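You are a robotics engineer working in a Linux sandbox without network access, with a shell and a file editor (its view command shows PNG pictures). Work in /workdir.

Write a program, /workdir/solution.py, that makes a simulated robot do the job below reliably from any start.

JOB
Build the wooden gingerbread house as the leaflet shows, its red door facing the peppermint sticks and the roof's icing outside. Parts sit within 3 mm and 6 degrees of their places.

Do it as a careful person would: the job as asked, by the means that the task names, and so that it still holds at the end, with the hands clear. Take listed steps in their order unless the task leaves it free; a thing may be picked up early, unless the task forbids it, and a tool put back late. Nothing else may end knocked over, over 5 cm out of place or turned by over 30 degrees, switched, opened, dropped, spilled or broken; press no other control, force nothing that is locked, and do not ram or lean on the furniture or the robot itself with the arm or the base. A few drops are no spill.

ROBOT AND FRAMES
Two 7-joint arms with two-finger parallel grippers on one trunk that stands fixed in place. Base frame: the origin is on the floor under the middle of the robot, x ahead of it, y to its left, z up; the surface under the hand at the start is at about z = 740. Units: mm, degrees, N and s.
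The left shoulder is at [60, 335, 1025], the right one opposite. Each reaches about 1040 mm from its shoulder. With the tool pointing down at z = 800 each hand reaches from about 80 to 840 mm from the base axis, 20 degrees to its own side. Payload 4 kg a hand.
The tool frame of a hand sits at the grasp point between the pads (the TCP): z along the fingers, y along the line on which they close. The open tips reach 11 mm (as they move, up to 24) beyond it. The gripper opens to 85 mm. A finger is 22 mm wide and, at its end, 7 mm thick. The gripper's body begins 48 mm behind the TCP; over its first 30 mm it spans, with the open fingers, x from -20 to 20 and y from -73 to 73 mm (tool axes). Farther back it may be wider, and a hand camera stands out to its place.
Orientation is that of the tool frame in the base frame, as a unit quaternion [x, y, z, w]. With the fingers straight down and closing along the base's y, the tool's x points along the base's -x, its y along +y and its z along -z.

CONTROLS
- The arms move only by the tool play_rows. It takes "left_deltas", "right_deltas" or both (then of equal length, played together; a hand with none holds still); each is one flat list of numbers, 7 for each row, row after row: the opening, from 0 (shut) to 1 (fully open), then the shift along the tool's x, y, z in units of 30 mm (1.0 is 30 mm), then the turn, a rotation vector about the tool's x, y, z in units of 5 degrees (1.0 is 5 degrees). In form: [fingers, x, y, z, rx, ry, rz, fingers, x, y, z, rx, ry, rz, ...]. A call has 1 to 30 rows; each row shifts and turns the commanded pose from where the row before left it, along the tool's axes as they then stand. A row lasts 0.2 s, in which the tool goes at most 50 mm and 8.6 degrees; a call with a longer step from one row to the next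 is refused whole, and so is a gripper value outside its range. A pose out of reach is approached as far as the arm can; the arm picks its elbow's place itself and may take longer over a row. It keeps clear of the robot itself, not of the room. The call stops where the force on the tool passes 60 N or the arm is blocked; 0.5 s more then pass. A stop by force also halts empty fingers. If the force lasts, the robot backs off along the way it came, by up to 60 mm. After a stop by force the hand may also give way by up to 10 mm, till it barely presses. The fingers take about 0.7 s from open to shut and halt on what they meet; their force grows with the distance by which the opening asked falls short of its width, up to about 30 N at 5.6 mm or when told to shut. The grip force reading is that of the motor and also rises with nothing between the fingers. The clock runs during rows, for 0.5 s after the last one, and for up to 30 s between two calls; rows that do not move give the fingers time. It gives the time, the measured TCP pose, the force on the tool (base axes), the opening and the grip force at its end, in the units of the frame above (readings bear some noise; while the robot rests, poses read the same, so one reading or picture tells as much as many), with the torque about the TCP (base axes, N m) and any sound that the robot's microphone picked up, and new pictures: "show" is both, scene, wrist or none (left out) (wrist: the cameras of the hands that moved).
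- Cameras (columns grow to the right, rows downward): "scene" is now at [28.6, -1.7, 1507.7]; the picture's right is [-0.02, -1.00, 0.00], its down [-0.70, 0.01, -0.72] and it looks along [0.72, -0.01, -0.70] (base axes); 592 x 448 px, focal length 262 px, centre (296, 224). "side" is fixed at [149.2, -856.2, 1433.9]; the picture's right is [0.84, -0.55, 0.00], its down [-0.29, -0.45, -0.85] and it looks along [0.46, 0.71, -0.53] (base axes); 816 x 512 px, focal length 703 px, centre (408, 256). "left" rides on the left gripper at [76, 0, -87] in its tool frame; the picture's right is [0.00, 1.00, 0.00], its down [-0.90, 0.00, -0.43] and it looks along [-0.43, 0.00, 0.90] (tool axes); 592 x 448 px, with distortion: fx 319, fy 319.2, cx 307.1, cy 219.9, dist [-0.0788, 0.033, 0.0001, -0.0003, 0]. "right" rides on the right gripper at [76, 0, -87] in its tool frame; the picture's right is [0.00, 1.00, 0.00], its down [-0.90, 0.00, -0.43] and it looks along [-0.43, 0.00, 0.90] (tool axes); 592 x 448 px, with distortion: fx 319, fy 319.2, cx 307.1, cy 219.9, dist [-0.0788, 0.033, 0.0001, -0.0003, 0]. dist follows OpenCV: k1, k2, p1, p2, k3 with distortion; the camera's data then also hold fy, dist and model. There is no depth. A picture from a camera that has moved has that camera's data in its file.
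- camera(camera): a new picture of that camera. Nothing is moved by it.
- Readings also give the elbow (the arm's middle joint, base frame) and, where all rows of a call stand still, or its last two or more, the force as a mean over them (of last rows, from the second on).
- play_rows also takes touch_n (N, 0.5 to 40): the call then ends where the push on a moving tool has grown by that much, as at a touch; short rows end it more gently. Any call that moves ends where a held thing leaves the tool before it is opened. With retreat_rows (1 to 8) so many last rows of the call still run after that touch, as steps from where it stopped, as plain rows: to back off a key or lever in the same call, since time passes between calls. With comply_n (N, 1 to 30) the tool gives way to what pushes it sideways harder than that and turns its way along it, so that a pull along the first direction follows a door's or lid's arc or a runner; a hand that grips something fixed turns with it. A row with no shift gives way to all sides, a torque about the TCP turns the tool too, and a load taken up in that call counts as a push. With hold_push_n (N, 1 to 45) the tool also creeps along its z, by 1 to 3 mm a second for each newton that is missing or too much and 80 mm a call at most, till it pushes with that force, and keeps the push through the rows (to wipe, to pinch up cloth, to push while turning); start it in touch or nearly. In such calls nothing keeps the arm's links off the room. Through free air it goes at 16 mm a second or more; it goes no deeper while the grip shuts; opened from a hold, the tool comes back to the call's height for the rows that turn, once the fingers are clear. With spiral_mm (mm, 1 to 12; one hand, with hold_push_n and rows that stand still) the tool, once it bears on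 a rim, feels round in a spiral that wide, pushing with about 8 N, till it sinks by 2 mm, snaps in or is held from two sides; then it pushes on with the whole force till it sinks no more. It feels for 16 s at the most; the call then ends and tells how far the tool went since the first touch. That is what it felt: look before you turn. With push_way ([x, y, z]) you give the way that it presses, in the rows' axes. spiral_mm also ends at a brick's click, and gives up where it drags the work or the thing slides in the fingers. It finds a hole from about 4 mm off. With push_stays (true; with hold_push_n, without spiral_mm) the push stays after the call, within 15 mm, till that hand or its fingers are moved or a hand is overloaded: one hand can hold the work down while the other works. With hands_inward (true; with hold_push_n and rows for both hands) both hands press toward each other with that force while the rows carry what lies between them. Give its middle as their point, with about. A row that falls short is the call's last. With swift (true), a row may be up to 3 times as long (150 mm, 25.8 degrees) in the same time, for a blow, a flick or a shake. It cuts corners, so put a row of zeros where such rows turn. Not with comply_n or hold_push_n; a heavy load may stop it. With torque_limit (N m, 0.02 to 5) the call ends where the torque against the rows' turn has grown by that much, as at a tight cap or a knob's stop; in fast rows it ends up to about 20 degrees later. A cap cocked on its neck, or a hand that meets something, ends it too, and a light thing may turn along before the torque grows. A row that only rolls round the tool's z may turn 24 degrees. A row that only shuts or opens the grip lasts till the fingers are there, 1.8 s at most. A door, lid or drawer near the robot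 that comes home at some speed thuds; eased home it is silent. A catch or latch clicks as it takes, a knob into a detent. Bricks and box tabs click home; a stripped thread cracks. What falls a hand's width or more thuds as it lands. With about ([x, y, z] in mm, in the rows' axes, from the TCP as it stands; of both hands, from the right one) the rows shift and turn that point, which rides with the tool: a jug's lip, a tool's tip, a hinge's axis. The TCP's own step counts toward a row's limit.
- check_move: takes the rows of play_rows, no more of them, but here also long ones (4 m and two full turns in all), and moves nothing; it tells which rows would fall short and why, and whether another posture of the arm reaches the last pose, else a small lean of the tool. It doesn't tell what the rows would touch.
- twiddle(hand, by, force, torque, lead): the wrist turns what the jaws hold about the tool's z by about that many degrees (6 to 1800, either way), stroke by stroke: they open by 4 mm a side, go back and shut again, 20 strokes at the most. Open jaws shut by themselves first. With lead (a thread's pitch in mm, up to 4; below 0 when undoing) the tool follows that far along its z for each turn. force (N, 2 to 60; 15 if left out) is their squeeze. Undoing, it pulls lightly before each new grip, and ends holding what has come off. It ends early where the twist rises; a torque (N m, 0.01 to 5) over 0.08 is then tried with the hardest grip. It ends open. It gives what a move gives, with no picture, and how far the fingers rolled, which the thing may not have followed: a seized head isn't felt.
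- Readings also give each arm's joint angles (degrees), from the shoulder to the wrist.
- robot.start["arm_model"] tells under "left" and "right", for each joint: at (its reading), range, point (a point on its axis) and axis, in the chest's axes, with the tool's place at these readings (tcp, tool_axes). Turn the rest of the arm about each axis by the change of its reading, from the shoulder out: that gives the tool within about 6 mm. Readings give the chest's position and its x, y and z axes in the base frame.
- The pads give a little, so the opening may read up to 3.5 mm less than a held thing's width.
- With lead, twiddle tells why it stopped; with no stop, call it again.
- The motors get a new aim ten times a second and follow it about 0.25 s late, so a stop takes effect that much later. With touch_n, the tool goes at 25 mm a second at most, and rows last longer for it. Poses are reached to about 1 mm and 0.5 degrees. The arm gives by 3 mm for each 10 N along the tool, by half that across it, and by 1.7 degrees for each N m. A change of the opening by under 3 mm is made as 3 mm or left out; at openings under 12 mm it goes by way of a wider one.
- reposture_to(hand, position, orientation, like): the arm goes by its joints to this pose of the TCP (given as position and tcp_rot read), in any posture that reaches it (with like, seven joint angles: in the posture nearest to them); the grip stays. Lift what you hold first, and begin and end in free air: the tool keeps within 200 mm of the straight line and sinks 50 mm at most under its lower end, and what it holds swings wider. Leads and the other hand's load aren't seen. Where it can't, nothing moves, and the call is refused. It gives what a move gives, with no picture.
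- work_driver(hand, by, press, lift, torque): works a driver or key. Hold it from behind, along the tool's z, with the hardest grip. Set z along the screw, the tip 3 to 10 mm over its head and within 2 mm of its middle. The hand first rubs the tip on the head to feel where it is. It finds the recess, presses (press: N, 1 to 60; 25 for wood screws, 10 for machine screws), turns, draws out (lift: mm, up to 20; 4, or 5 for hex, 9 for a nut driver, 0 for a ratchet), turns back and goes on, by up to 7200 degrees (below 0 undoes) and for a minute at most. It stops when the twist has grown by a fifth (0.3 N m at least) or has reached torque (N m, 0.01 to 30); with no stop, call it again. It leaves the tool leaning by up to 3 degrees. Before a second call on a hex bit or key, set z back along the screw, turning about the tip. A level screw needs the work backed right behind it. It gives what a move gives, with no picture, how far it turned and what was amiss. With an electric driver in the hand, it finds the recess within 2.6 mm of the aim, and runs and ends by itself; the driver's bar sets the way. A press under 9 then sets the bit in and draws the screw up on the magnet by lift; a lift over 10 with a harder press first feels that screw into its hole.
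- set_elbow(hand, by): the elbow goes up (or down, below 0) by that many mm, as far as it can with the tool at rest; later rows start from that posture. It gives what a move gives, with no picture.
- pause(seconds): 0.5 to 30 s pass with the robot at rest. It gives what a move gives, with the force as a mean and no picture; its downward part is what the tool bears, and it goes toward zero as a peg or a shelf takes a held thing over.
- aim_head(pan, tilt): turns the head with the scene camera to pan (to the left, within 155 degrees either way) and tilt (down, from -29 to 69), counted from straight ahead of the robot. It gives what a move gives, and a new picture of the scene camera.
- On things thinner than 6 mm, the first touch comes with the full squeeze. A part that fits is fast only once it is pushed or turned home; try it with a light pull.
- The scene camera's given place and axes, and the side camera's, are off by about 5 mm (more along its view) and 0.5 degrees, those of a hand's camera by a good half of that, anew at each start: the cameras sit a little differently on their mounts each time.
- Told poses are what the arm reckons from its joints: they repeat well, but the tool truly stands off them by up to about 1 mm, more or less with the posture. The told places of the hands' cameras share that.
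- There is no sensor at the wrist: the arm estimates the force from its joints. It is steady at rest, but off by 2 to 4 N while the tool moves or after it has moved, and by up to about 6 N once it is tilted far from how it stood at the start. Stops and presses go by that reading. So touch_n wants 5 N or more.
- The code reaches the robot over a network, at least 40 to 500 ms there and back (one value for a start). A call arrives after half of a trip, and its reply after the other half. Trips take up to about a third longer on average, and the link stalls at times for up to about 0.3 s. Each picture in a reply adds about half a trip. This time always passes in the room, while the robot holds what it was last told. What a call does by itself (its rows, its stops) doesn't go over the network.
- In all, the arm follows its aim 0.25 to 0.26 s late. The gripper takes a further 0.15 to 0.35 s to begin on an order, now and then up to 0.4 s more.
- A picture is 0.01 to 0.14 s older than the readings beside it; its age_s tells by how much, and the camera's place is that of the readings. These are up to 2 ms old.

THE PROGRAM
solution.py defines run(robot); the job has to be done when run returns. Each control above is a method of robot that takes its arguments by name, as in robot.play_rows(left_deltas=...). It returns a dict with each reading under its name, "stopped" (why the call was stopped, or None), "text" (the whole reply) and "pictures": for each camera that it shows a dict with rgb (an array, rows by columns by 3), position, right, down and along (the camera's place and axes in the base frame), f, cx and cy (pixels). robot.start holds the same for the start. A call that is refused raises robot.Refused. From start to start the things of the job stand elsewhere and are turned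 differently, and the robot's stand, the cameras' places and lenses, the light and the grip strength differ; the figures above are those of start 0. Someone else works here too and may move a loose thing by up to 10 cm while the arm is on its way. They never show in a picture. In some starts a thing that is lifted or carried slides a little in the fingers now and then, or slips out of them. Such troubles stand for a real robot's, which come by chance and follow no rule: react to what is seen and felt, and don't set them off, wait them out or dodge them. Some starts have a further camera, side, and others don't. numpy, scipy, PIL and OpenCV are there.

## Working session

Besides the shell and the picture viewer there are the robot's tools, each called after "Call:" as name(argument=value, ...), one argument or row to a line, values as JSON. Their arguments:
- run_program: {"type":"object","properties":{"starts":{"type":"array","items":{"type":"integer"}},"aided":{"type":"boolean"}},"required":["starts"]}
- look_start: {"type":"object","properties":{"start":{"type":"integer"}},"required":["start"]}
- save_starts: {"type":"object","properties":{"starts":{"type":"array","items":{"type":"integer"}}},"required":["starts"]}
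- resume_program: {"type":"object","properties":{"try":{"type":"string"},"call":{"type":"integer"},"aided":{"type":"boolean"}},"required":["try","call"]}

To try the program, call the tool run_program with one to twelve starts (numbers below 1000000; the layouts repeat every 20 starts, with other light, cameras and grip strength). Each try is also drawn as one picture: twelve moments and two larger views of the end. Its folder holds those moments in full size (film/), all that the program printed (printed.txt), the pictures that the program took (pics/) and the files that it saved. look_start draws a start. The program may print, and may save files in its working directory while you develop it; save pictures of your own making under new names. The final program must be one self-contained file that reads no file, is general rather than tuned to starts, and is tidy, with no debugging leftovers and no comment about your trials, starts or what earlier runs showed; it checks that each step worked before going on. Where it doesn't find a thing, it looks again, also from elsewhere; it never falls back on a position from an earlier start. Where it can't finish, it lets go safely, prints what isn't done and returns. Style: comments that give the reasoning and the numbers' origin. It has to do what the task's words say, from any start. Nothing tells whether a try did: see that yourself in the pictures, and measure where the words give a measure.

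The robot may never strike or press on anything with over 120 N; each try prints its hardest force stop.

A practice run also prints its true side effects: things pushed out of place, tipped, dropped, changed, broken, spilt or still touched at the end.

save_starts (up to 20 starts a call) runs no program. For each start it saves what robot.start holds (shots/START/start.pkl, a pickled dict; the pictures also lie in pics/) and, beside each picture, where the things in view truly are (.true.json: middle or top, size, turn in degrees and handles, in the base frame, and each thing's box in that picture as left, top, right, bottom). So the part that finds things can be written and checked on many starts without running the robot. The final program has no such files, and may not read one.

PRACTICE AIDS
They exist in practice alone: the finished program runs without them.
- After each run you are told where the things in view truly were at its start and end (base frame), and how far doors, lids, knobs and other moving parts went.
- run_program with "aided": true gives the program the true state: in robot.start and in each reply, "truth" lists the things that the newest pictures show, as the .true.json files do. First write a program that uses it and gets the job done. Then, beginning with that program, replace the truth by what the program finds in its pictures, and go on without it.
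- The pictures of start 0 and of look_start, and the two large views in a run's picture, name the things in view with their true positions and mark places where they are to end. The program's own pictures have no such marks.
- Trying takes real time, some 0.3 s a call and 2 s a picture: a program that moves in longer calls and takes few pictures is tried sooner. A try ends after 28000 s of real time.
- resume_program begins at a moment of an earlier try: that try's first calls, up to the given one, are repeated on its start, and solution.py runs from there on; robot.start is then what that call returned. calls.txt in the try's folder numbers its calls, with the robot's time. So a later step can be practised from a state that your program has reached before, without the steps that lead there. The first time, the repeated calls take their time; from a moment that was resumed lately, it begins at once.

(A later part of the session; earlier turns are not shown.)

```bash
cd /workdir && cat src/c_vision.py
```

```text
# ---------------------------------------------------------------- seeing

class View:
    """A picture with its camera. The camera's told pose is corrected by `world` and by `mount`."""

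    def __init__(self, picture, mount=np.eye(4), white=(200, 200, 200), world=np.eye(4)):
        self.hands = []     # as they stood when it was taken
        axes = np.array([picture[k] for k in ('right', 'down', 'along')], float).T
        self.told = world @ pose(picture['position'], Rotation.from_matrix(axes).as_matrix())
        self.pose = self.told @ mount
        self.focal = vec(picture['f'], picture.get('fy', picture['f']))
        self.centre = vec(picture['cx'], picture['cy']) - PIXEL_CENTRE
        self.dist = np.array(picture.get('dist', np.zeros(5)), float)
        self.raw = np.asarray(picture['rgb'], np.float32)
        self.rgb = cv2.GaussianBlur(self.raw, (0, 0), 0.6) * (200 / np.array(white, np.float32))
        self.size = np.array(self.rgb.shape[1::-1])

    def distort(self, x, y):
        k1, k2, p1, p2, k3 = self.dist
        r2 = np.minimum(x * x + y * y, 4)
        gain = 1 + r2 * (k1 + r2 * (k2 + r2 * k3))
        return x * gain + 2 * p1 * x * y + p2 * (r2 + 2 * x * x), y * gain + p1 * (r2 + 2 * y * y) + 2 * p2 * x * y

    def project(self, points):
        local = apply(inverse(self.pose), points)
        depth = np.maximum(local[..., 2], 1e-3)
        return np.stack(self.distort(local[..., 0] / depth, local[..., 1] / depth), -1) * self.focal + self.centre

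    def rays(self, pixels):
        aim = (pixels - self.centre) / self.focal
        flat = aim.copy()
        for _ in range(6):
            flat += aim - np.stack(self.distort(flat[..., 0], flat[..., 1]), -1)
        return unit(np.concatenate([flat, np.ones_like(flat[..., :1])], -1)) @ self.pose[:3, :3].T

    def shows(self, pixels, margin=2):
        return ((pixels > margin) & (pixels < self.size - 1 - margin)).all(-1)

    def sample(self, pixels, image=None):
        """The picture's values at these pixels (at most 30000 by 30000 of them)."""
        image = self.rgb if image is None else image
        grid = np.clip(pixels, -10, 5000).astype(np.float32).reshape(len(pixels), -1, 2)
        values = cv2.remap(image, grid, None, cv2.INTER_LINEAR, borderMode=cv2.BORDER_REPLICATE)
        return values.reshape(pixels.shape[:-1] + image.shape[2:])


PIXEL_CENTRE = 0.5


def cast(view, pixels, bodies):
    """What these pixels ought to show: distance, index of the body (or -1), paint and colour."""
    rays = view.rays(pixels)
    distance = np.full(len(rays), 1e5)
    owner = np.full(len(rays), -1)
    paint = np.full(len(rays), PAINT['room'])
    upward = np.ones(len(rays))
    for index, body in enumerate(bodies):
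        T, shape = body.pose, body.shape
        eye = apply(inverse(T), view.pose[:3, 3])
        to_middle = body.middle - view.pose[:3, 3]
        beyond = to_middle @ to_middle - shape.radius ** 2
        near = np.flatnonzero(rays @ to_middle > np.sqrt(beyond)) if beyond > 0 else np.arange(len(rays))
        if not len(near):
            continue
        local = rays[near] @ T[:3, :3]
        for solid in shape.solids:
            height = solid.planes[:, :3] @ eye + solid.planes[:, 3]
            facing = height > 0
            if not facing.any():
                continue
            closing = -solid.planes[:, :3] @ local.T
            entries = height[facing, None] / np.maximum(closing[facing], 1e-9)
            enter = entries.max(0)
            leave = (height[~facing, None] / np.minimum(closing[~facing], -1e-9)).min(0)
            hit = np.flatnonzero((enter < leave) & (enter < distance[near]))
            rows = near[hit]
            distance[rows], owner[rows], paint[rows] = enter[hit], index, solid.paint
            upward[rows] = (solid.planes[facing, :3] @ T[2, :3])[entries[:, hit].argmax(0)]
        if shape.prints:
            hit = np.flatnonzero(owner[near] == index)
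            paints = paint[near[hit]]
            for figure in shape.prints:
                figure.paint_over(eye + local[hit] * distance[near[hit], None], paints)
            paint[near[hit]] = paints
    # The light comes from above: upright faces show about 0.6 of a top face's brightness.
    return distance, owner, paint, COLOURS[paint] * (0.62 + 0.38 * np.maximum(upward, -0.5))[:, None]


def tint_first(contrast):
    """Plays down brightness, which shadows change, against tint, which they don't."""
    return contrast - 0.6 * contrast.mean(-1, keepdims=True)


class Edges:
    """The edges of some bodies that a view ought to show, and the like edges near them in its picture."""

    CANDIDATES = 3

    def __init__(self, view, bodies, scene, reach):
        self.view, scene = view, scene + view.hands
        points = np.vstack([apply(b.pose, b.shape.edges[:, :3]) for b in bodies])
        ways, faces = (np.vstack([b.shape.edges[:, k:k + 3] @ b.pose[:3, :3].T for b in bodies]) for k in (3, 6))
        pixels = view.project(points)
        tangent = view.project(points + ways) - pixels
        sight = points - view.pose[:3, 3]
        distance = np.linalg.norm(sight, axis=1)
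        # Edges that point at the camera tell nothing, nor do prints seen edge-on; of the rest, one point in 3 px is enough.
        speed = np.linalg.norm(tangent, axis=1)
        spacing = np.concatenate([np.full(len(b.shape.edges), b.shape.spacing) for b in bodies])
        keep = view.shows(pixels, 4) & (speed * distance > 0.25 * view.focal[0])
        keep &= ~faces.any(1) | (abs((faces * sight).sum(1)) > 0.15 * distance)
        keep &= (np.arange(len(points)) * 0.618034) % 1 < speed * spacing / 3
        keep[keep] = cast(view, pixels[keep], scene)[0] > distance[keep] - 0.3
        points, pixels, normal = points[keep], pixels[keep], unit(tangent[keep])[:, ::-1] * (-1, 1)
        # Only clean steps count, with one colour for 1.7 px on either side.
        beside = pixels[:, None] + vec(-1.7, -0.4, 0.4, 1.7)[:, None] * normal[:, None]
        _, owner, paint, colour = cast(view, beside.reshape(-1, 2), scene)
        colour = colour.reshape(-1, 4, 3)
        contrast = tint_first((colour[:, 2] - colour[:, 1]) / (colour[:, 2] + colour[:, 1]))
        wider = tint_first((colour[:, 3] - colour[:, 0]) / (colour[:, 3] + colour[:, 0]))
        strength = np.linalg.norm(contrast, axis=1)
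        keep = (strength > 0.1) & (np.linalg.norm(wider - contrast, axis=1) < 0.5 * strength)
        keep &= (paint.reshape(-1, 4) != PAINT['hand']).all(1)      # the hands are modelled too roughly
        self.points, self.pixels, self.normal = points[keep], pixels[keep], normal[keep]
        self.count = keep.sum()
        self.found = self.merit = np.zeros((0, self.CANDIDATES))
        if self.count:
            self.search(contrast[keep], reach)

    def search(self, contrast, reach):
        """Looks across each edge, `reach` px either way, for steps of the expected colour."""
        across = np.arange(-reach - 2, reach + 2.1, 0.5)
        line = self.pixels[:, None] + across[:, None] * self.normal[:, None]
        tangent = self.normal[:, None, ::-1] * (1, -1)
        profile = sum(self.view.sample(line + k * tangent) for k in (-1.2, 0, 1.2)) / 3
        before, after = profile[:, :-6], profile[:, 6:]
        strength = np.linalg.norm(contrast, axis=1, keepdims=True)
        seen = tint_first((after - before) / (after + before + 16))
        agreeing = (seen * contrast[:, None]).sum(2) / strength
        merit = np.clip(agreeing / np.minimum(0.5 * strength, 0.15), 0, 1) * (agreeing / (np.linalg.norm(seen, axis=2) + 0.01)) ** 2
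        level = (after + before).mean(1) + 16
        slope = ((profile[:, 5:-1] - profile[:, 1:-5]) * (tint_first(contrast) / level)[:, None]).sum(2)
        left, middle, right = slope[:, :-2], slope[:, 1:-1], slope[:, 2:]
        merit = np.where((middle > left) & (middle >= right) & (merit[:, 1:-1] > 0.25), merit[:, 1:-1], 0)
        place = across[4:-4] + 0.25 * (left - right) / np.minimum(left + right - 2 * middle, -1e-9)
        best = np.argsort(-merit * (1 - 0.3 * abs(across[4:-4]) / reach), axis=1)[:, :self.CANDIDATES]
        self.found, self.merit = np.take_along_axis(place, best, 1), np.take_along_axis(merit, best, 1)

    def rates(self, frame):
        """How many px each edge moves across itself per mm and degree of a step in `frame`."""
        moved = (apply(frame @ step_pose(step) @ inverse(frame), self.points) for step in np.eye(6) * 0.02)
        return np.stack([((self.view.project(p) - self.pixels) * self.normal).sum(1) / 0.02 for p in moved], 1)


class Fit:
    """Moves a body, with what rides on it, till its edges lie on those in the pictures.

    `doubt` is how far off it may be (mm and degrees, along and about the axes of `frame`).
    Afterwards `match` is the share of its edges that were found within a pixel, `count` their
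    number, `step` the move and `information` the inverse covariance that the pictures alone give.
    """

    NOISE = 1.0     # px; about three times the scatter, as neighbours on an edge err alike

    def __init__(self, body, views, scene, doubt, frame=None, riders=(), reaches=(6, 3)):
        start = body.pose
        frame = start if frame is None else frame
        prior = np.diag(1 / np.array(doubt, float) ** 2)
        self.step, self.match, self.count, self.information = np.zeros(6), 0.0, 0, np.zeros((6, 6))
        for reach in reaches:
            self.edges = [Edges(view, [body, *riders], scene, reach) for view in views]
            self.count = sum(e.count for e in self.edges)
            if self.count < 8:
                self.match = 0.0
                break
            rates = np.vstack([e.rates(frame @ step_pose(self.step)) for e in self.edges])
            found = np.vstack([e.found for e in self.edges])
            merit = np.vstack([e.merit for e in self.edges])
            self.step = self.step + self.solve(rates, found, merit, prior, reach)
            body.put(frame @ step_pose(self.step) @ inverse(frame) @ start, body.parent)

    def solve(self, rates, found, merit, prior, reach):
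        """Weighted least squares, in which each edge's pull narrows on its nearest candidate."""
        change = np.zeros(6)
        for width in np.r_[np.geomspace(0.7 * reach, 0.6, 10), 0.6, 0.6]:
            miss = found - (rates @ change)[:, None]
            like = merit * np.exp(-0.5 * (miss / width) ** 2)
            share = like / (like.sum(1, keepdims=True) + 0.15)
            weight = 1 / max(self.NOISE, width) ** 2
            self.information = weight * (rates.T * share.sum(1)) @ rates
            change = np.linalg.solve(self.information + prior, weight * rates.T @ (share * found).sum(1) - prior @ self.step)
        self.match = ((merit > 0) & (abs(miss) < 1)).any(1).mean()
        return change


def sweep(view, body, riders, span, turns, step):
    """Slides and turns a flat holder to where the picture is most like it; gives the likeness (-1 to 1).

    The pattern is the holder with its parts and a 25 mm rim of the board, as this view would show them.
    """
    T, shape = body.pose, body.shape
    # A golden-ratio lattice has no rows that could line up with the holder's edges.
    lattice = np.outer(np.arange(700) + 0.5, (1 / 700, 0.618034, 0)) % 1
    pixels = view.project(apply(T, (shape.low - 25 + lattice * (shape.high - shape.low + 50)) * (1, 1, 0)))
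    ground = Body('ground', Shape([box('board', (-400, 400), (-400, 400), (-30, shape.low[2]))]), T)
    distance, owner, _, colour = cast(view, pixels, [ground, body, *riders])
    points = apply(inverse(T), view.pose[:3, 3] + view.rays(pixels) * distance[:, None])[owner >= 0]
    pattern = tint_first(np.log(colour[owner >= 0]))
    blur = 0.4 * step * view.focal[0] / np.linalg.norm(T[:3, 3] - view.pose[:3, 3])
    image = tint_first(np.log(cv2.GaussianBlur(view.rgb, (0, 0), blur) + 10))
    grid = np.stack(np.meshgrid(*(np.arange(0, n, 4.0) for n in view.size)), -1)
    free = (cast(view, grid.reshape(-1, 2), view.hands)[1] < 0).reshape(grid.shape[:2]).astype(np.float32)
    offsets = np.arange(-span, span + 0.1, step)
    offsets = np.array([(x, y, 0) for x in offsets for y in offsets])
    best = -1.0
    for yaw in turns:
        at = view.project(apply(T @ turn(z=yaw), points) + offsets[:, None])
        weight = (view.shows(at) * view.sample(at / 4, free))[..., None]
        total = weight.sum(1, keepdims=True) + 1
        seen = view.sample(at, image)
        seen, expected = (c - (c * weight).sum(1, keepdims=True) / total for c in (seen, pattern))
        likeness = (weight * seen * expected).sum((1, 2)) / np.sqrt(
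            (weight * seen ** 2).sum((1, 2)) * (weight * expected ** 2).sum((1, 2)) + 1e-6)
        likeness *= np.minimum(1, total[:, 0, 0] / (0.45 * len(points)))
        if likeness.max() > best:
            best = likeness.max()
            body.put(pose(offsets[likeness.argmax()]) @ T @ turn(z=yaw), None)
    return best


class Evidence:
    """How much likelier each pixel of a view is under each of a part's paints than under the known scene."""

    def __init__(self, view, part, scene):
        self.view = view
        grid = np.stack(np.meshgrid(*(np.arange(0, n, 2.0) for n in view.size)), -1)
        expected = cast(view, grid.reshape(-1, 2), scene + view.hands)
        depth, _, paint, colour = (column.reshape(grid.shape[:2] + column.shape[1:]) for column in expected)
        mute = np.isin(paint, (PAINT['hand'], PAINT['room']))
        self.depth = np.where(cv2.dilate(mute.astype(np.uint8), np.ones((5, 5))), 0, depth)
        rgb = view.rgb[::2, ::2]
        # The known scene gets the benefit of a few pixels' doubt, and any pixel may be some unknown thing.
        known = np.max([self.likelihood(rgb, np.roll(colour, (a, b), (0, 1)), 0.05) for a in (-1, 0, 1) for b in (-1, 0, 1)], 0)
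        known = np.maximum(known, -3)
        # A stick's white sides take on the tint of what is near; it is then known by its stripes.
        least = -2.5
        if part.kind == 'stick':
            unexpected = self.stripiness(rgb) - cv2.dilate(self.stripiness(colour), np.ones((3, 3)))
            least = np.clip(unexpected / 0.012 - 2.5, least, 2)
        self.gains = np.zeros((len(PAINTS), *known.shape), np.float32)
        for number in np.unique(part.shape.skin[2]):
            gain = np.maximum(self.likelihood(rgb, 0.9 * COLOURS[number], 0.08) - known, least)
            self.gains[number] = cv2.GaussianBlur(gain, (0, 0), 0.6)

    @staticmethod
    def stripiness(rgb):
        redness = np.log((rgb[..., 0] + 30) / (rgb[..., 1] + 30))
        return cv2.GaussianBlur(abs(redness - cv2.GaussianBlur(redness, (0, 0), 1.5)), (0, 0), 1)

    @staticmethod
    def likelihood(rgb, colour, spread):
        """As a logarithm. Tint keeps within `spread` but for the grain, and may deepen in shadow,
        where the light has come by way of like faces; brightness rises by some 50 % or falls by more."""
        size = np.linalg.norm(rgb, axis=-1) + 1
        light = np.log(size / np.linalg.norm(colour, axis=-1) / 0.75)
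        deepened = colour ** (1 + 0.7 * np.clip(-light, 0, 1)[..., None])
        tint = np.minimum(*(np.linalg.norm(unit(rgb) - unit(c), axis=-1) for c in (colour, deepened))) / (spread + 2 / size)
        return -0.5 * (tint ** 2 + (light / np.where(light > 0, 0.55, 0.75)) ** 2)

    def gain(self, points, paints, normals=None):
        """The gain at these points, 0 where they would be hidden; with normals, weighted by the pixels they cover."""
        pixels = self.view.project(points)
        column, row = np.moveaxis(np.clip(pixels / 2 + 0.5, 0, self.view.size // 2 - 1).astype(int), -1, 0)
        way = self.view.pose[:3, 3] - points
        distance = np.sqrt(np.einsum('...i,...i', way, way))
        gain = (self.view.shows(pixels) & (distance < self.depth[row, column] + 3)) * self.gains[paints, row, column]
        if normals is None:
            return gain
        return gain * np.maximum(np.einsum('...i,...i', way, normals), 0) / distance * (300 / np.maximum(distance, 100)) ** 2


class Search:
    """Looks in some views for a part that may lie anyhow among some points (`cells`):
    poses climb at random toward covering the most evidence."""

    def __init__(self, part, views, scene, cells):
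        self.shape, self.cells, self.random = part.shape, cells, np.random.default_rng(part.troubles)
        self.evidence = [Evidence(view, part, scene) for view in views]
        # How far it is to the nearest thing, in steps of 5 mm; a part that isn't held rests on something.
        self.corner = cells.min(0) - self.shape.radius
        grid = np.stack(np.meshgrid(*map(np.arange, self.corner, cells.max(0) + self.shape.radius, [5] * 3), indexing='ij'), -1)
        self.room = np.full(grid.shape[:3], 0.0 if part.state == 'held' else 60.0)
        for body in scene if part.state != 'held' else ():
            local = apply(inverse(body.pose), grid)
            near = ((local > body.shape.low - 60) & (local < body.shape.high + 60)).all(-1)
            self.room[near] = np.minimum(self.room[near], body.shape.heights(local[near]))

    def scores(self, middles, turns, count):
        points, normals, paints = (column[:count] for column in self.shape.skin)
        matrices = turns.as_matrix().transpose(0, 2, 1)
        points, normals = (points - self.shape.middle) @ matrices + middles[:, None], normals @ matrices
        score = np.mean([evidence.gain(points, paints, normals).mean(1) for evidence in self.evidence], 0)
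        steps = np.clip((points - self.corner) / 5 + 0.5, 0, np.array(self.room.shape) - 1).astype(int)
        room = self.room[tuple(np.moveaxis(steps, -1, 0))]
        amiss = np.maximum(abs(room.min(1)) - 6, 0) / 30 + 3 * (room < -3).mean(1)
        return score - (abs(score) + 0.02) * np.minimum(amiss, 2)

    def climb(self, middles, turns, keep, count, stride, swing):
        """Climbs from the best `keep` poses, judged by `count` points; gives them back with their scores."""
        best = self.scores(middles, turns, count)
        order = np.argsort(-best)[:keep]
        middles, turns, best = middles[order], turns[order], best[order]
        for _ in range(24):
            scale = self.random.uniform(0.2, 1, (len(best), 1))
            moved = middles + scale * self.random.normal(0, stride * self.shape.radius, middles.shape)
            swung = Rotation.from_rotvec(scale * self.random.normal(0, swing, middles.shape), degrees=True) * turns
            tried = self.scores(moved, swung, count)
            better = tried > best
            middles[better], turns[better], best[better] = moved[better], swung[better], tried[better]
        return middles, turns, best

    def poses(self):
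        """Likely poses of the part, the best first."""
        paints = np.unique(self.shape.skin[2])
        votes = sum(np.max([evidence.gain(self.cells, paint) for paint in paints], 0) for evidence in self.evidence)
        votes = np.maximum(votes, 0.01) ** 3
        middles = self.cells[self.random.choice(len(votes), 6000, p=votes / votes.sum())]
        # Half of the poses start flat on a side or an edge, as most things come to lie.
        flat = Rotation.from_euler('z', self.random.uniform(0, 360, 3000), degrees=True) * Rotation.create_group('O')[self.random.integers(24, size=3000)]
        turns = Rotation.concatenate([flat, Rotation.random(3000, random_state=self.random)])
        for keep, count, stride, swing in ((1500, 60, 0.2, 30), (600, 120, 0.15, 20), (150, 250, 0.08, 10), (30, 500, 0.04, 5)):
            middles, turns, best = self.climb(middles, turns, keep, count, stride, swing)
        # The parts look much alike when turned over or round, so the best pose is tried in all those ways, and upright.
        first = best.argmax()
        over = Rotation.from_euler('zx', list(itertools.product(range(0, 360, 90), range(0, 360, 30))), degrees=True)
        upright = Rotation.from_euler('z', range(0, 360, 30), degrees=True)
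        turns = Rotation.concatenate([turns[first] * over, upright, turns])
        middles = np.vstack([np.tile(middles[first], (len(over) + len(upright), 1)), middles])
        for count, stride, swing in ((250, 0.2, 4), (250, 0.1, 3), (500, 0.04, 2)):
            middles, turns, best = self.climb(middles, turns, len(middles), count, stride, swing)
        return [pose(middles[k], turns[k].as_matrix()) @ pose(-self.shape.middle)
                for k in np.argsort(-best) if best[k] >= best.max() - 0.45 * abs(best.max())]


def best_fit(part, views, scene, trials):
    """Fits the part from each trial pose that is unlike those before, and leaves it where most edges are explained."""
    fits, tried = [], []
    for T in trials:
        turns = (0, 180) if part.kind == 'stick' else part.turns
        if len(tried) < 25 and not any(mm < 12 and degrees < 15 for U in tried for yaw in turns
                                       for mm, degrees in [apart(T @ turn(z=yaw), U)]):
            tried.append(T)
            part.put(T, part.parent)
            fit = Fit(part, views, scene, (3, 3, 3, 5, 5, 5), T @ pose(part.shape.middle), reaches=(10, 6, 3))
            # No two parts can fill the same room.
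            skin = apply(part.pose, part.shape.skin[0][:400])
            inside = sum((body.shape.heights(apply(inverse(body.pose), skin)) < -1).mean()
                         for body in scene if isinstance(body, Part) and body is not part)
            fits.append((fit.count * (fit.match - 0.45 - 3 * inside), fit, part.pose))
    _, fit, T = max(fits, key=lambda entry: entry[0])
    part.put(T, part.parent)
    return fit


def locate(part, views, scene, cells, guesses=()):
    """Puts the part where the views show it, among these points or at a guessed pose, and gives the fit."""
    others = [body for body in scene if body is not part]
    best_fit(part, views, others + [part], [*guesses, *Search(part, views, others, cells).poses()])
    middle = pose(part.shape.middle * (0, 1, 1))
    flips = (turn(), turn(x=180), turn(y=180), turn(z=180))
    return best_fit(part, views, others + [part], [part.pose @ middle @ flip @ inverse(middle) for flip in flips])
```

```bash
cd /workdir && cat src/d_kit.py src/e_arm.py
```

```text
# ---------------------------------------------------------------- the kit

BASE_Z = 774.0      # first guess of the base's top: table 740, pastry board 14, base 20
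HOUSE_X = 30.0      # the middle of the house, on the base


class Part(Body):
    """A part of the house. It starts at `seat` on its block; `place` is its pose on the base."""

    def __init__(self, name, kind, shape, block, seat, place):
        super().__init__(name, shape, seat, block)
        self.kind, self.block, self.seat, self.place = kind, block, seat, place
        self.is_round = kind in ('stick', 'gumdrop')
        # The turns about its own upright after which it looks the same.
        self.turns = range(0, 360, 15) if self.is_round else (0,) if kind == 'roof' or 'door' in name else (0, 180)
        self.state = 'waiting'      # then held and placed; after a fall, lost and then loose
        self.is_pinpointed = False  # while loose: seen closely, and not touched since
        self.troubles = 0
        self.earlier_troubles = 0   # those from before it was last picked up

    def off(self, home):
        """How far its middle is from where it would be at this pose, and how far it is turned: mm and degrees."""
        mm = np.linalg.norm(self.middle - apply(home, self.shape.middle))
        if self.is_round:
            upright = self.pose[:3, 2] @ home[:3, 2]
            return mm, np.degrees(np.arccos(min(1, abs(upright) if self.kind == 'stick' else upright)))
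        return mm, min(apart(self.pose, home @ turn(z=yaw))[1] for yaw in self.turns)


def roof_place(side, slope=SLOPE):
    """A roof panel with its foot in the hooks of one side (1 is the left), at this slope."""
    return (shift(HOUSE_X, side * HOOK[0], HOOK[1]) @ turn(z=-90 * side) @ turn(y=90 - SLOPE)
            @ shift(z=PLATE * np.sin(np.radians(slope - SLOPE))) @ turn(y=SLOPE - slope) @ shift(-PLATE / 2, 0, TAB))


class Kit:
    """The base, the two slotted blocks and the parts, in the order of the leaflet's steps.

    The base's x axis points from the sticks' holes to the house, so the door looks along -x.
    `where` is the base's pose; the blocks' poses are first guesses, which the pictures then correct.
    """

    def __init__(self, where):
        self.base = Body('snow base', snow_base(), where)
        self.board = Body('board', Shape([box('board', (-160, 160), (-380, 380), (-14, 0))]), where @ shift(10, 0, -20))
        self.table = Body('table', Shape([box('table', (-210, 600), (-1500, 630), (-40, 0))]), shift(z=-14), self.board)
        # The leaflets lean back somewhere behind the board, and a wall runs along the table's left end.
        leaflets = Solid('room', *([(220, y, 0), (280, y, 260), (500, y, 260), (500, y, 0)] for y in (-900, 150)))
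        self.backdrop = Body('backdrop', Shape([leaflets, box('room', (-900, 600), (630, 700), (-40, 1200))]), np.eye(4), self.board)
        left = Body('left block', slotted_block(
            [slot(x, 0, 6.8, width) for x, width in ((105, 60.8), (55, 60.8), (5, 44.8), (-45, 44.8))]
            + [slot(-100, y, 6.8, 16.8) for y in (-40, 40)]), where @ shift(10, 250, -2))
        right = Body('right block', slotted_block(
            [slot(105, 0, 6.8, 125.8), slot(55, 0, 6.8, 125.8), slot(-5, 0, 16.8, 14.8)]
            + [circle(-45, y, 6.4) for y in (-55, 55)] + [circle(-100, y, 4.4) for y in (-55, 0, 55)]), where @ shift(10, -250, -2))
        self.blocks = dict(left=left, right=right)
        self.holders = [self.base, left, right]
        self.parts = [
            Part('window gable', 'gable', gable(False), left, shift(105), shift(75)),
            Part('door gable', 'gable', gable(True), left, shift(55), shift(-15)),
            Part('right wall', 'wall', wall(), left, shift(5), shift(HOUSE_X, -50) @ turn(z=-90)),
            Part('left wall', 'wall', wall(), left, shift(-45), shift(HOUSE_X, 50) @ turn(z=-90)),
            Part('right roof panel', 'roof', roof(), right, shift(55), roof_place(-1)),
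            Part('left roof panel', 'roof', roof(), right, shift(105), roof_place(1)),
            Part('chimney', 'chimney', chimney(), right, shift(-5), shift(HOUSE_X, 0, 108.5)),
            Part('left stick', 'stick', stick(), right, shift(-45, 55), shift(-47, 32)),
            Part('right stick', 'stick', stick(), right, shift(-45, -55), shift(-47, -32)),
            Part('left tree', 'tree', tree(), left, shift(-100, -40), shift(-22, 98)),
            Part('right tree', 'tree', tree(), left, shift(-100, 40), shift(-22, -98)),
            Part('red gumdrop', 'gumdrop', gumdrop('red'), right, shift(-100, -55), shift(-76, 80)),
            Part('yellow gumdrop', 'gumdrop', gumdrop('yellow'), right, shift(-100, 55), shift(-80, 0)),
            Part('green gumdrop', 'gumdrop', gumdrop('green'), right, shift(-100, 0), shift(-76, -80))]

    def on(self, holder):
        return [part for part in self.parts if part.parent is holder]

    @property
    def bodies(self):
        return [self.table, self.backdrop, self.board, *self.holders, *(part for part in self.parts if part.state != 'lost')]




# ---------------------------------------------------------------- grasps

class Grasp(typing.NamedTuple):
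    """The tool's pose in a part's frame, the opening to come with, and the width between the pads."""
    pose: np.ndarray
    opening: float
    width: float
    for_placing: bool = False


def placing_grasps(part, side):
    """How the hand of this side holds a part to place it: from above, in each of its like turns."""
    height, aside, tilt, opening, width = dict(
        gable=(98, 0, 0, 32, 6), wall=(58, 0, 0, 26, 6), tree=(58, 0, 0, 26, 6),
        roof=(66, 22, 0, 26, 6),            # beside the notch
        chimney=(50, 0, 0, 50, 30),
        stick=(50, 7, -14, 30, 12),         # for these the hand leans back from the roof's overhang
        gumdrop=(30.5, 4, -12, 36, 21))[part.kind]
    return [Grasp(shift(z=height) @ turn(z=yaw + 90 * side) @ FINGERS_DOWN @ turn(y=tilt) @ shift(aside), opening, width, True)
            for yaw in part.turns]


def pinches(part):
    """Where a part has two parallel faces: a pose midway between them, with y across them, and their distance."""
    across = dict(x=turn(z=90), y=turn(), z=turn(x=90))
    listed = dict(
        gable=[(0, 0, -6, 'y', 60)],
        wall=[(0, 0, -6, 'y', 44), (0, 0, 27, 'z', 78), (0, 30, 33, 'z', 66), (0, -30, 33, 'z', 66), (0, 0, 22, 'y', 81.8)],
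        tree=[(0, 0, -6, 'y', 16), (0, 0, 0, 'y', 23.6)],
        roof=[(5.5, y, 27.5, 'z', 8) for y in (-25, 0, 25)] + [(0, y, 29.5, 'z', 83) for y in (-56, -40, -24, 24, 40, 56)] + [(0, 0, 24, 'z', 72)],
        chimney=[(0, 0, -4, 'x', 16), (0, 0, -4, 'y', 14), (0, 0, 30, 'x', 29.6), (0, 0, 24, 'y', 32), (0, 0, 19.75, 'z', 63.5)],
        stick=[(0, 0, z, 'y', 12) for z in (-4, 8, 24, 40)] + [(0, 0, 17.75, 'z', 59.5)],
        gumdrop=[(0, 0, -6, 'y', 8), (0, 0, 7, 'y', 21.5), (0, 0, 4.5, 'z', 32)])[part.kind]
    if part.kind in ('gable', 'wall', 'tree', 'roof'):
        listed += [(0, y, z, 'x', PLATE) for y in range(-54, 55, 18) for z in range(-4, 110, 18)
                   if (part.shape.heights(np.insert(circle(y, z, 4, 4), 0, 0, 1)) < 0).all()]
    spins = [0]
    if part.is_round:       # level across it as it lies, a little off that, and square to it
        spins = np.degrees(np.arctan2(part.pose[2, 1], part.pose[2, 0])) + vec(0, 20, -20, 90)
    return [(turn(z=spin) @ shift(x, y, z) @ across[axis], width) for x, y, z, axis, width in listed
            for spin in (spins if axis == 'y' else spins[:1])]


def shallow_grasps(part):
    """Tool poses all round each pinch, with the fingertips only just at it, and the pinch's width."""
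    return [(middle @ turn(y=angle) @ shift(aside, 0, -finger_tip(width)), width) for middle, width in pinches(part)
            for angle in range(0, 360, 15) for aside in ((0,) if width == PLATE else (0, -6.5, 6.5, -9, 9))]


def hold(part, tool, width):
    """How many square mm of the part both pads would bear on; 0 if the fingers would meet it elsewhere first."""
    pad = np.mgrid[-10:11:2, 0:1, -36.5:0:1.5].reshape(3, -1).T + (0, 0, finger_tip(width))
    area = 3 * np.all([part.shape.heights(apply(tool, pad + (0, side * (width / 2 - 0.8), 0))) < 0 for side in (1, -1)], 0).sum()
    free = area and clearance(gripper(round(width + 4)), tool @ shift(z=finger_tip(width) - finger_tip(width + 4)),
                              [Body(part.name, part.shape, np.eye(4))], 2) > 1.1
    return area * free


def way_out(part, grasp):
    """The first move with a part that was loose: back the way the hand came, or out of a hole that it stands in."""
    way = part.pose[:3, 2] if grasp.for_placing else -(part.pose @ grasp.pose)[:3, 2]
    return way * (22 if way[2] > 0.99 else 50)


def room_between(first, second):
    """The gap between two hands, while the second comes to take a part from the first and the first then leaves."""
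    holder = [Body('hand', gripper(round(first.opening)), first.pose)]
    return min(clearance(gripper(round(opening)), second.pose @ shift(z=-back), holder, 12)
               for opening, back in ((second.width, 0), (second.opening, 0), (second.opening, 20)))


def takeovers(part, grasp, side):
    """The placing grasps with which the hand of this side can take the part from this grasp, the roomiest first."""
    options = placing_grasps(part, side)[::2 if part.is_round else 1]
    return ranked([(room, option) for option in options if (room := room_between(grasp, option)) > 3])


def stopgaps(part, grasp, side):
    """Grasps with which the other hand can hold the part meanwhile, so that the hand of this side can take it anew."""
    options = [Grasp(tool @ shift(z=8) @ turn(z=roll), min(85, width + 16), width) for tool, width in shallow_grasps(part)
               for roll in (0, 180) if width < 70 and -0.6 < tool[:3, 2] @ grasp.pose[:3, 2] < 0.1 and -0.1 < tool[2, 2] < 0.6]
    options = ranked([(area, option) for option in options if (area := hold(part, option.pose, option.width)) > 30])
    body = [Body(part.name, part.shape, np.eye(4))]
    return list(itertools.islice((option for option in options if clearance(gripper(round(option.opening)), option.pose, body, 3) > 2.5
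                                  and room_between(grasp, option) > 4 and takeovers(part, option, side)), 4))


# ---------------------------------------------------------------- moving

class Trouble(Exception):
    """A step didn't go as planned; the caller looks again and decides what to do."""


class Shortfall(Trouble):
    """From its present posture the arm can't get to its aim."""


class Failure(Exception):
    """The job can't be finished."""


def hand_pose(position, yaw, lean=(0, 0)):
    """Fingers down, turned by `yaw` about the vertical, then leaned by a level rotation vector."""
    return pose(position) @ turn(*lean) @ turn(z=yaw) @ FINGERS_DOWN


class Arm:
    """One arm with its gripper and its camera."""

    # A posture well inside all joint ranges, elbow up and outward (the two arms read alike
    # in mirrored postures). With the elbow straight up the arm may flip over at its shoulder.
    POSTURE = [-15.0, 38.0, -55.0, 95.0, 32.0, 65.0, 55.0]
    # The camera in the tool's frame, as the robot's description gives it.
    CAMERA = shift(76.2, 0, -86.9) @ turn(y=-25.45) @ turn(z=90)

    def __init__(self, robot, name):
        self.robot, self.name = robot, name
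        self.side = 1 if name == 'left' else -1
        self.hand = Body('hand', gripper(85), np.eye(4))
        # Corrections: of the arm's base, of the camera's mount and colours, and of the tool's told position.
        self.world, self.mount, self.white, self.offset = np.eye(4), np.eye(4), vec(200, 200, 200), np.zeros(3)
        self.load = self.grasp = None
        self.is_wound_up = True     # its joints may be far from POSTURE
        self.backdrop = None        # what the elbow has to keep off
        self.model = robot.start['arm_model'][name]
        self.chest = pose(robot.start['chest position'], np.transpose(robot.start['chest axes']))
        self.read(robot.start)
        self.opening = self.width

    @property
    def at(self):
        return self.hand.local

    def read(self, reply):
        self.width = reply[self.name + '_grip_width']
        self.joints = np.array(reply[self.name + '_joint angles'])
        self.hand.local = self.world @ pose(self.offset + reply[self.name + '_position'],
                                            Rotation.from_quat(reply[self.name + '_tcp_rot']).as_matrix())
        self.hand.shape = gripper(int(np.clip(round(self.width), 0, 85)))
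        if self.load and self.width < self.grasp.width - 4:      # the pads give by up to 3.5 mm
            part, self.load = self.load, None
            part.put(part.pose, None)
            part.state = 'lost'
            raise Trouble('the %s slipped out of the fingers' % part.name)
        return reply

    def steps(self, waypoints, step, swing):
        """Poses along straight lines through the waypoints, at most `step` mm and `swing` degrees apart."""
        poses = [self.at]
        for goal in waypoints:
            way, about = goal[:3, 3] - poses[-1][:3, 3], pose_step(inverse(poses[-1]) @ goal)[3:]
            count = int(max(1, np.ceil(np.linalg.norm(way) / step), np.ceil(np.linalg.norm(about) / swing)))
            poses += [pose(share * way) @ poses[-1] @ turn(*share * about) for share in np.arange(1, count + 1) / count]
        return poses[1:]

    def deltas(self, poses):
        """One row to each pose. They count from the measured pose, which makes up for what the tool lags behind."""
        steps = (pose_step(inverse(A) @ B) for A, B in zip([self.at, *poses], poses))
        return {self.name + '_deltas': [float(value) for step in steps
                                        for value in (min(1, self.opening / 85), *step[:3] / 30, *step[3:] / 5)]}

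    def can_follow(self, waypoints, then=()):
        poses = self.steps([*waypoints[::-(len(waypoints) // 12 + 1)][::-1], *then], 400, 80)
        return 'would fall short' not in self.robot.check_move(**self.deltas(poses[:30]))['text']

    def linkage(self, joints):
        """At these joint angles: a point on each joint's axis, the axes, and the tool's pose."""
        T, points, axes = self.chest, [], []
        for point, axis, angle in zip(np.array(self.model['point']), np.array(self.model['axis']), joints - self.model['at']):
            points.append(apply(T, point))
            axes.append(T[:3, :3] @ axis)
            T = T @ pose(point) @ turn(*axis * angle) @ pose(-point)
        return np.array(points), np.array(axes), T @ pose(self.model['tcp'], np.transpose(self.model['tool_axes']))

    def elbow_gaps(self, poses):
        """How far the elbow is from the backdrop, now and at each pose. The arm turns its joints
        as little as it can, so a pseudo-inverse foretells the elbow's place to a few mm. To keep
        a joint from passing its end, though, it swings the elbow, by up to 5 mm for each degree."""
        joints, (low, high) = self.joints, np.transpose(self.model['range'])
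        points, axes, tool = self.linkage(joints)
        elbows, swings = [points[3]], [0]
        for goal in poses:
            for _ in range(2):
                miss = pose_step(inverse(tool) @ goal).reshape(2, 3) @ tool[:3, :3].T
                rates = np.c_[np.radians(np.cross(axes, tool[:3, 3] - points)), axes].T
                joints = joints + np.clip(np.linalg.pinv(rates) @ miss.ravel(), -20, 20)
                points, axes, tool = self.linkage(joints)
            elbows.append(points[3])
            swings.append(5 * max(0, *joints - high, *low - joints))
        return self.backdrop.shape.heights(apply(inverse(self.backdrop.pose), elbows)) - swings

    def safe_stretch(self, poses):
        """As many of the poses as leave the elbow room; where there are none, the elbow is first swung up and in."""
        for _ in range(4):
            gaps = self.elbow_gaps(poses)
            # The elbow is 55 mm in radius; where it is too near already, it may at least go no nearer.
            tight = np.flatnonzero(gaps[1:] < min(90, gaps[0] - 3))
            if not len(tight) or tight[0] > 0:
                return poses[:tight[0]] if len(tight) else poses
            self.read(self.robot.set_elbow(hand=self.name, by=40))
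        self.is_wound_up = True
        raise Shortfall('the %s elbow would meet the wall' % self.name)

    def move(self, *waypoints, step=40.0, swing=7.5, touch=None):
        """Goes through the waypoints. With `touch` (N) it stops at a touch and then gives True."""
        poses, options = self.steps(waypoints, step, swing), dict(touch_n=touch) if touch else {}
        while poses:
            stretch = self.safe_stretch(poses[:30])
            stopped = self.read(self.robot.play_rows(**self.deltas(stretch), **options))['stopped']
            self.is_wound_up |= self.joints[1] < 12 or self.joints[5] < 0      # shoulder or wrist about to flip over
            if stopped and "row's line" in stopped:
                return True
            if stopped:
                raise Trouble(stopped)
            mm, degrees = apart(self.at, stretch[-1])
            if mm > 15 or degrees > 5:
                self.is_wound_up = True
                raise Shortfall('the %s hand fell short of its aim' % self.name)
            poses = poses[len(stretch):]
            poses[:1] = self.steps(poses[:1], step, swing)      # what it lags must not make the next row too long
        return False

    def grip(self, opening):
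        self.opening = opening
        self.move(self.at)

    def reposture(self, goal):
        self.read(self.robot.reposture_to(hand=self.name, position=goal[:3, 3].tolist(), like=self.POSTURE,
                                          orientation=Rotation.from_matrix(goal[:3, :3]).as_quat().tolist()))
        self.is_wound_up = False

    def look(self):
        """A picture, once the arm has stopped creeping. The camera's told pose repeats to 0.1 mm
        in any posture and the tool's only to 1 mm, so the tool's pose is taken from the camera's."""
        self.read(self.robot.pause(seconds=0.5))
        view = View(self.robot.camera(camera=self.name)['pictures'][self.name], self.mount, self.white, self.world)
        tool = view.told @ inverse(self.CAMERA)
        self.offset = self.offset + tool[:3, 3] - self.at[:3, 3]
        self.hand.local = tool
        return view

    def yaw_and_lean(self, T):
        """The arguments of hand_pose for T. The last joint can't pass its stop, which it meets when the
        hand is turned some 35 degrees inward from yaw 0, so yaw counts on from there."""
        axis = np.cross(-UP, T[:3, 2])
        lean = unit(axis) * np.degrees(np.arctan2(np.linalg.norm(axis), -T[2, 2]))
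        level = turn(*-lean) @ T @ FINGERS_DOWN
        yaw = np.degrees(np.arctan2(level[1, 0], level[0, 0]))
        return self.side * ((self.side * yaw + 40) % 360 - 40), lean[:2]

    def between(self, A, B, mm=400, degrees=30):
        """Poses from A to B, at most so far apart, that turn the way which the last joint allows."""
        (yaw_a, lean_a), (yaw_b, lean_b) = self.yaw_and_lean(A), self.yaw_and_lean(B)
        way = B[:3, 3] - A[:3, 3]
        count = int(max(np.linalg.norm(way) / mm, np.linalg.norm([yaw_b - yaw_a, *(lean_b - lean_a)]) / degrees)) + 1
        return [hand_pose(A[:3, 3] + s * way, yaw_a + s * (yaw_b - yaw_a), lean_a + s * (lean_b - lean_a))
                for s in np.arange(count + 1) / count]


def calibrate(arm, base, sightings):
    """Finds how a hand's camera sits on its mount, and with that where the base is.

    The base stands level and still while the hand turns and leans over it. A sighting is a view,
    the base's pose as fitted to that view alone, and the fit's information.
    """
    start = base.pose
    unseen = np.diag([0.15 ** 2] * 3 + [0.04 ** 2] * 3)     # scatter of the told camera poses

    def misses(x):
        out = [x[:3] / 4, x[3:6] / 0.4, pose_step(start @ step_pose(x[6:]))[3:5] / 0.02]
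        for view, seen, information in sightings:
            expected = view.pose @ inverse(view.told @ step_pose(x[:6])) @ start @ step_pose(x[6:])
            root = np.linalg.cholesky(np.linalg.inv(information + np.eye(6) * 1e-3) + unseen)
            out.append(np.linalg.solve(root, pose_step(inverse(seen) @ expected)))
        return np.concatenate(out)

    x = least_squares(misses, np.zeros(12), loss='soft_l1').x
    arm.mount = step_pose(x[:6])
    base.put(start @ step_pose(x[6:]), None)
    return abs(misses(x)[8:]).max()
```

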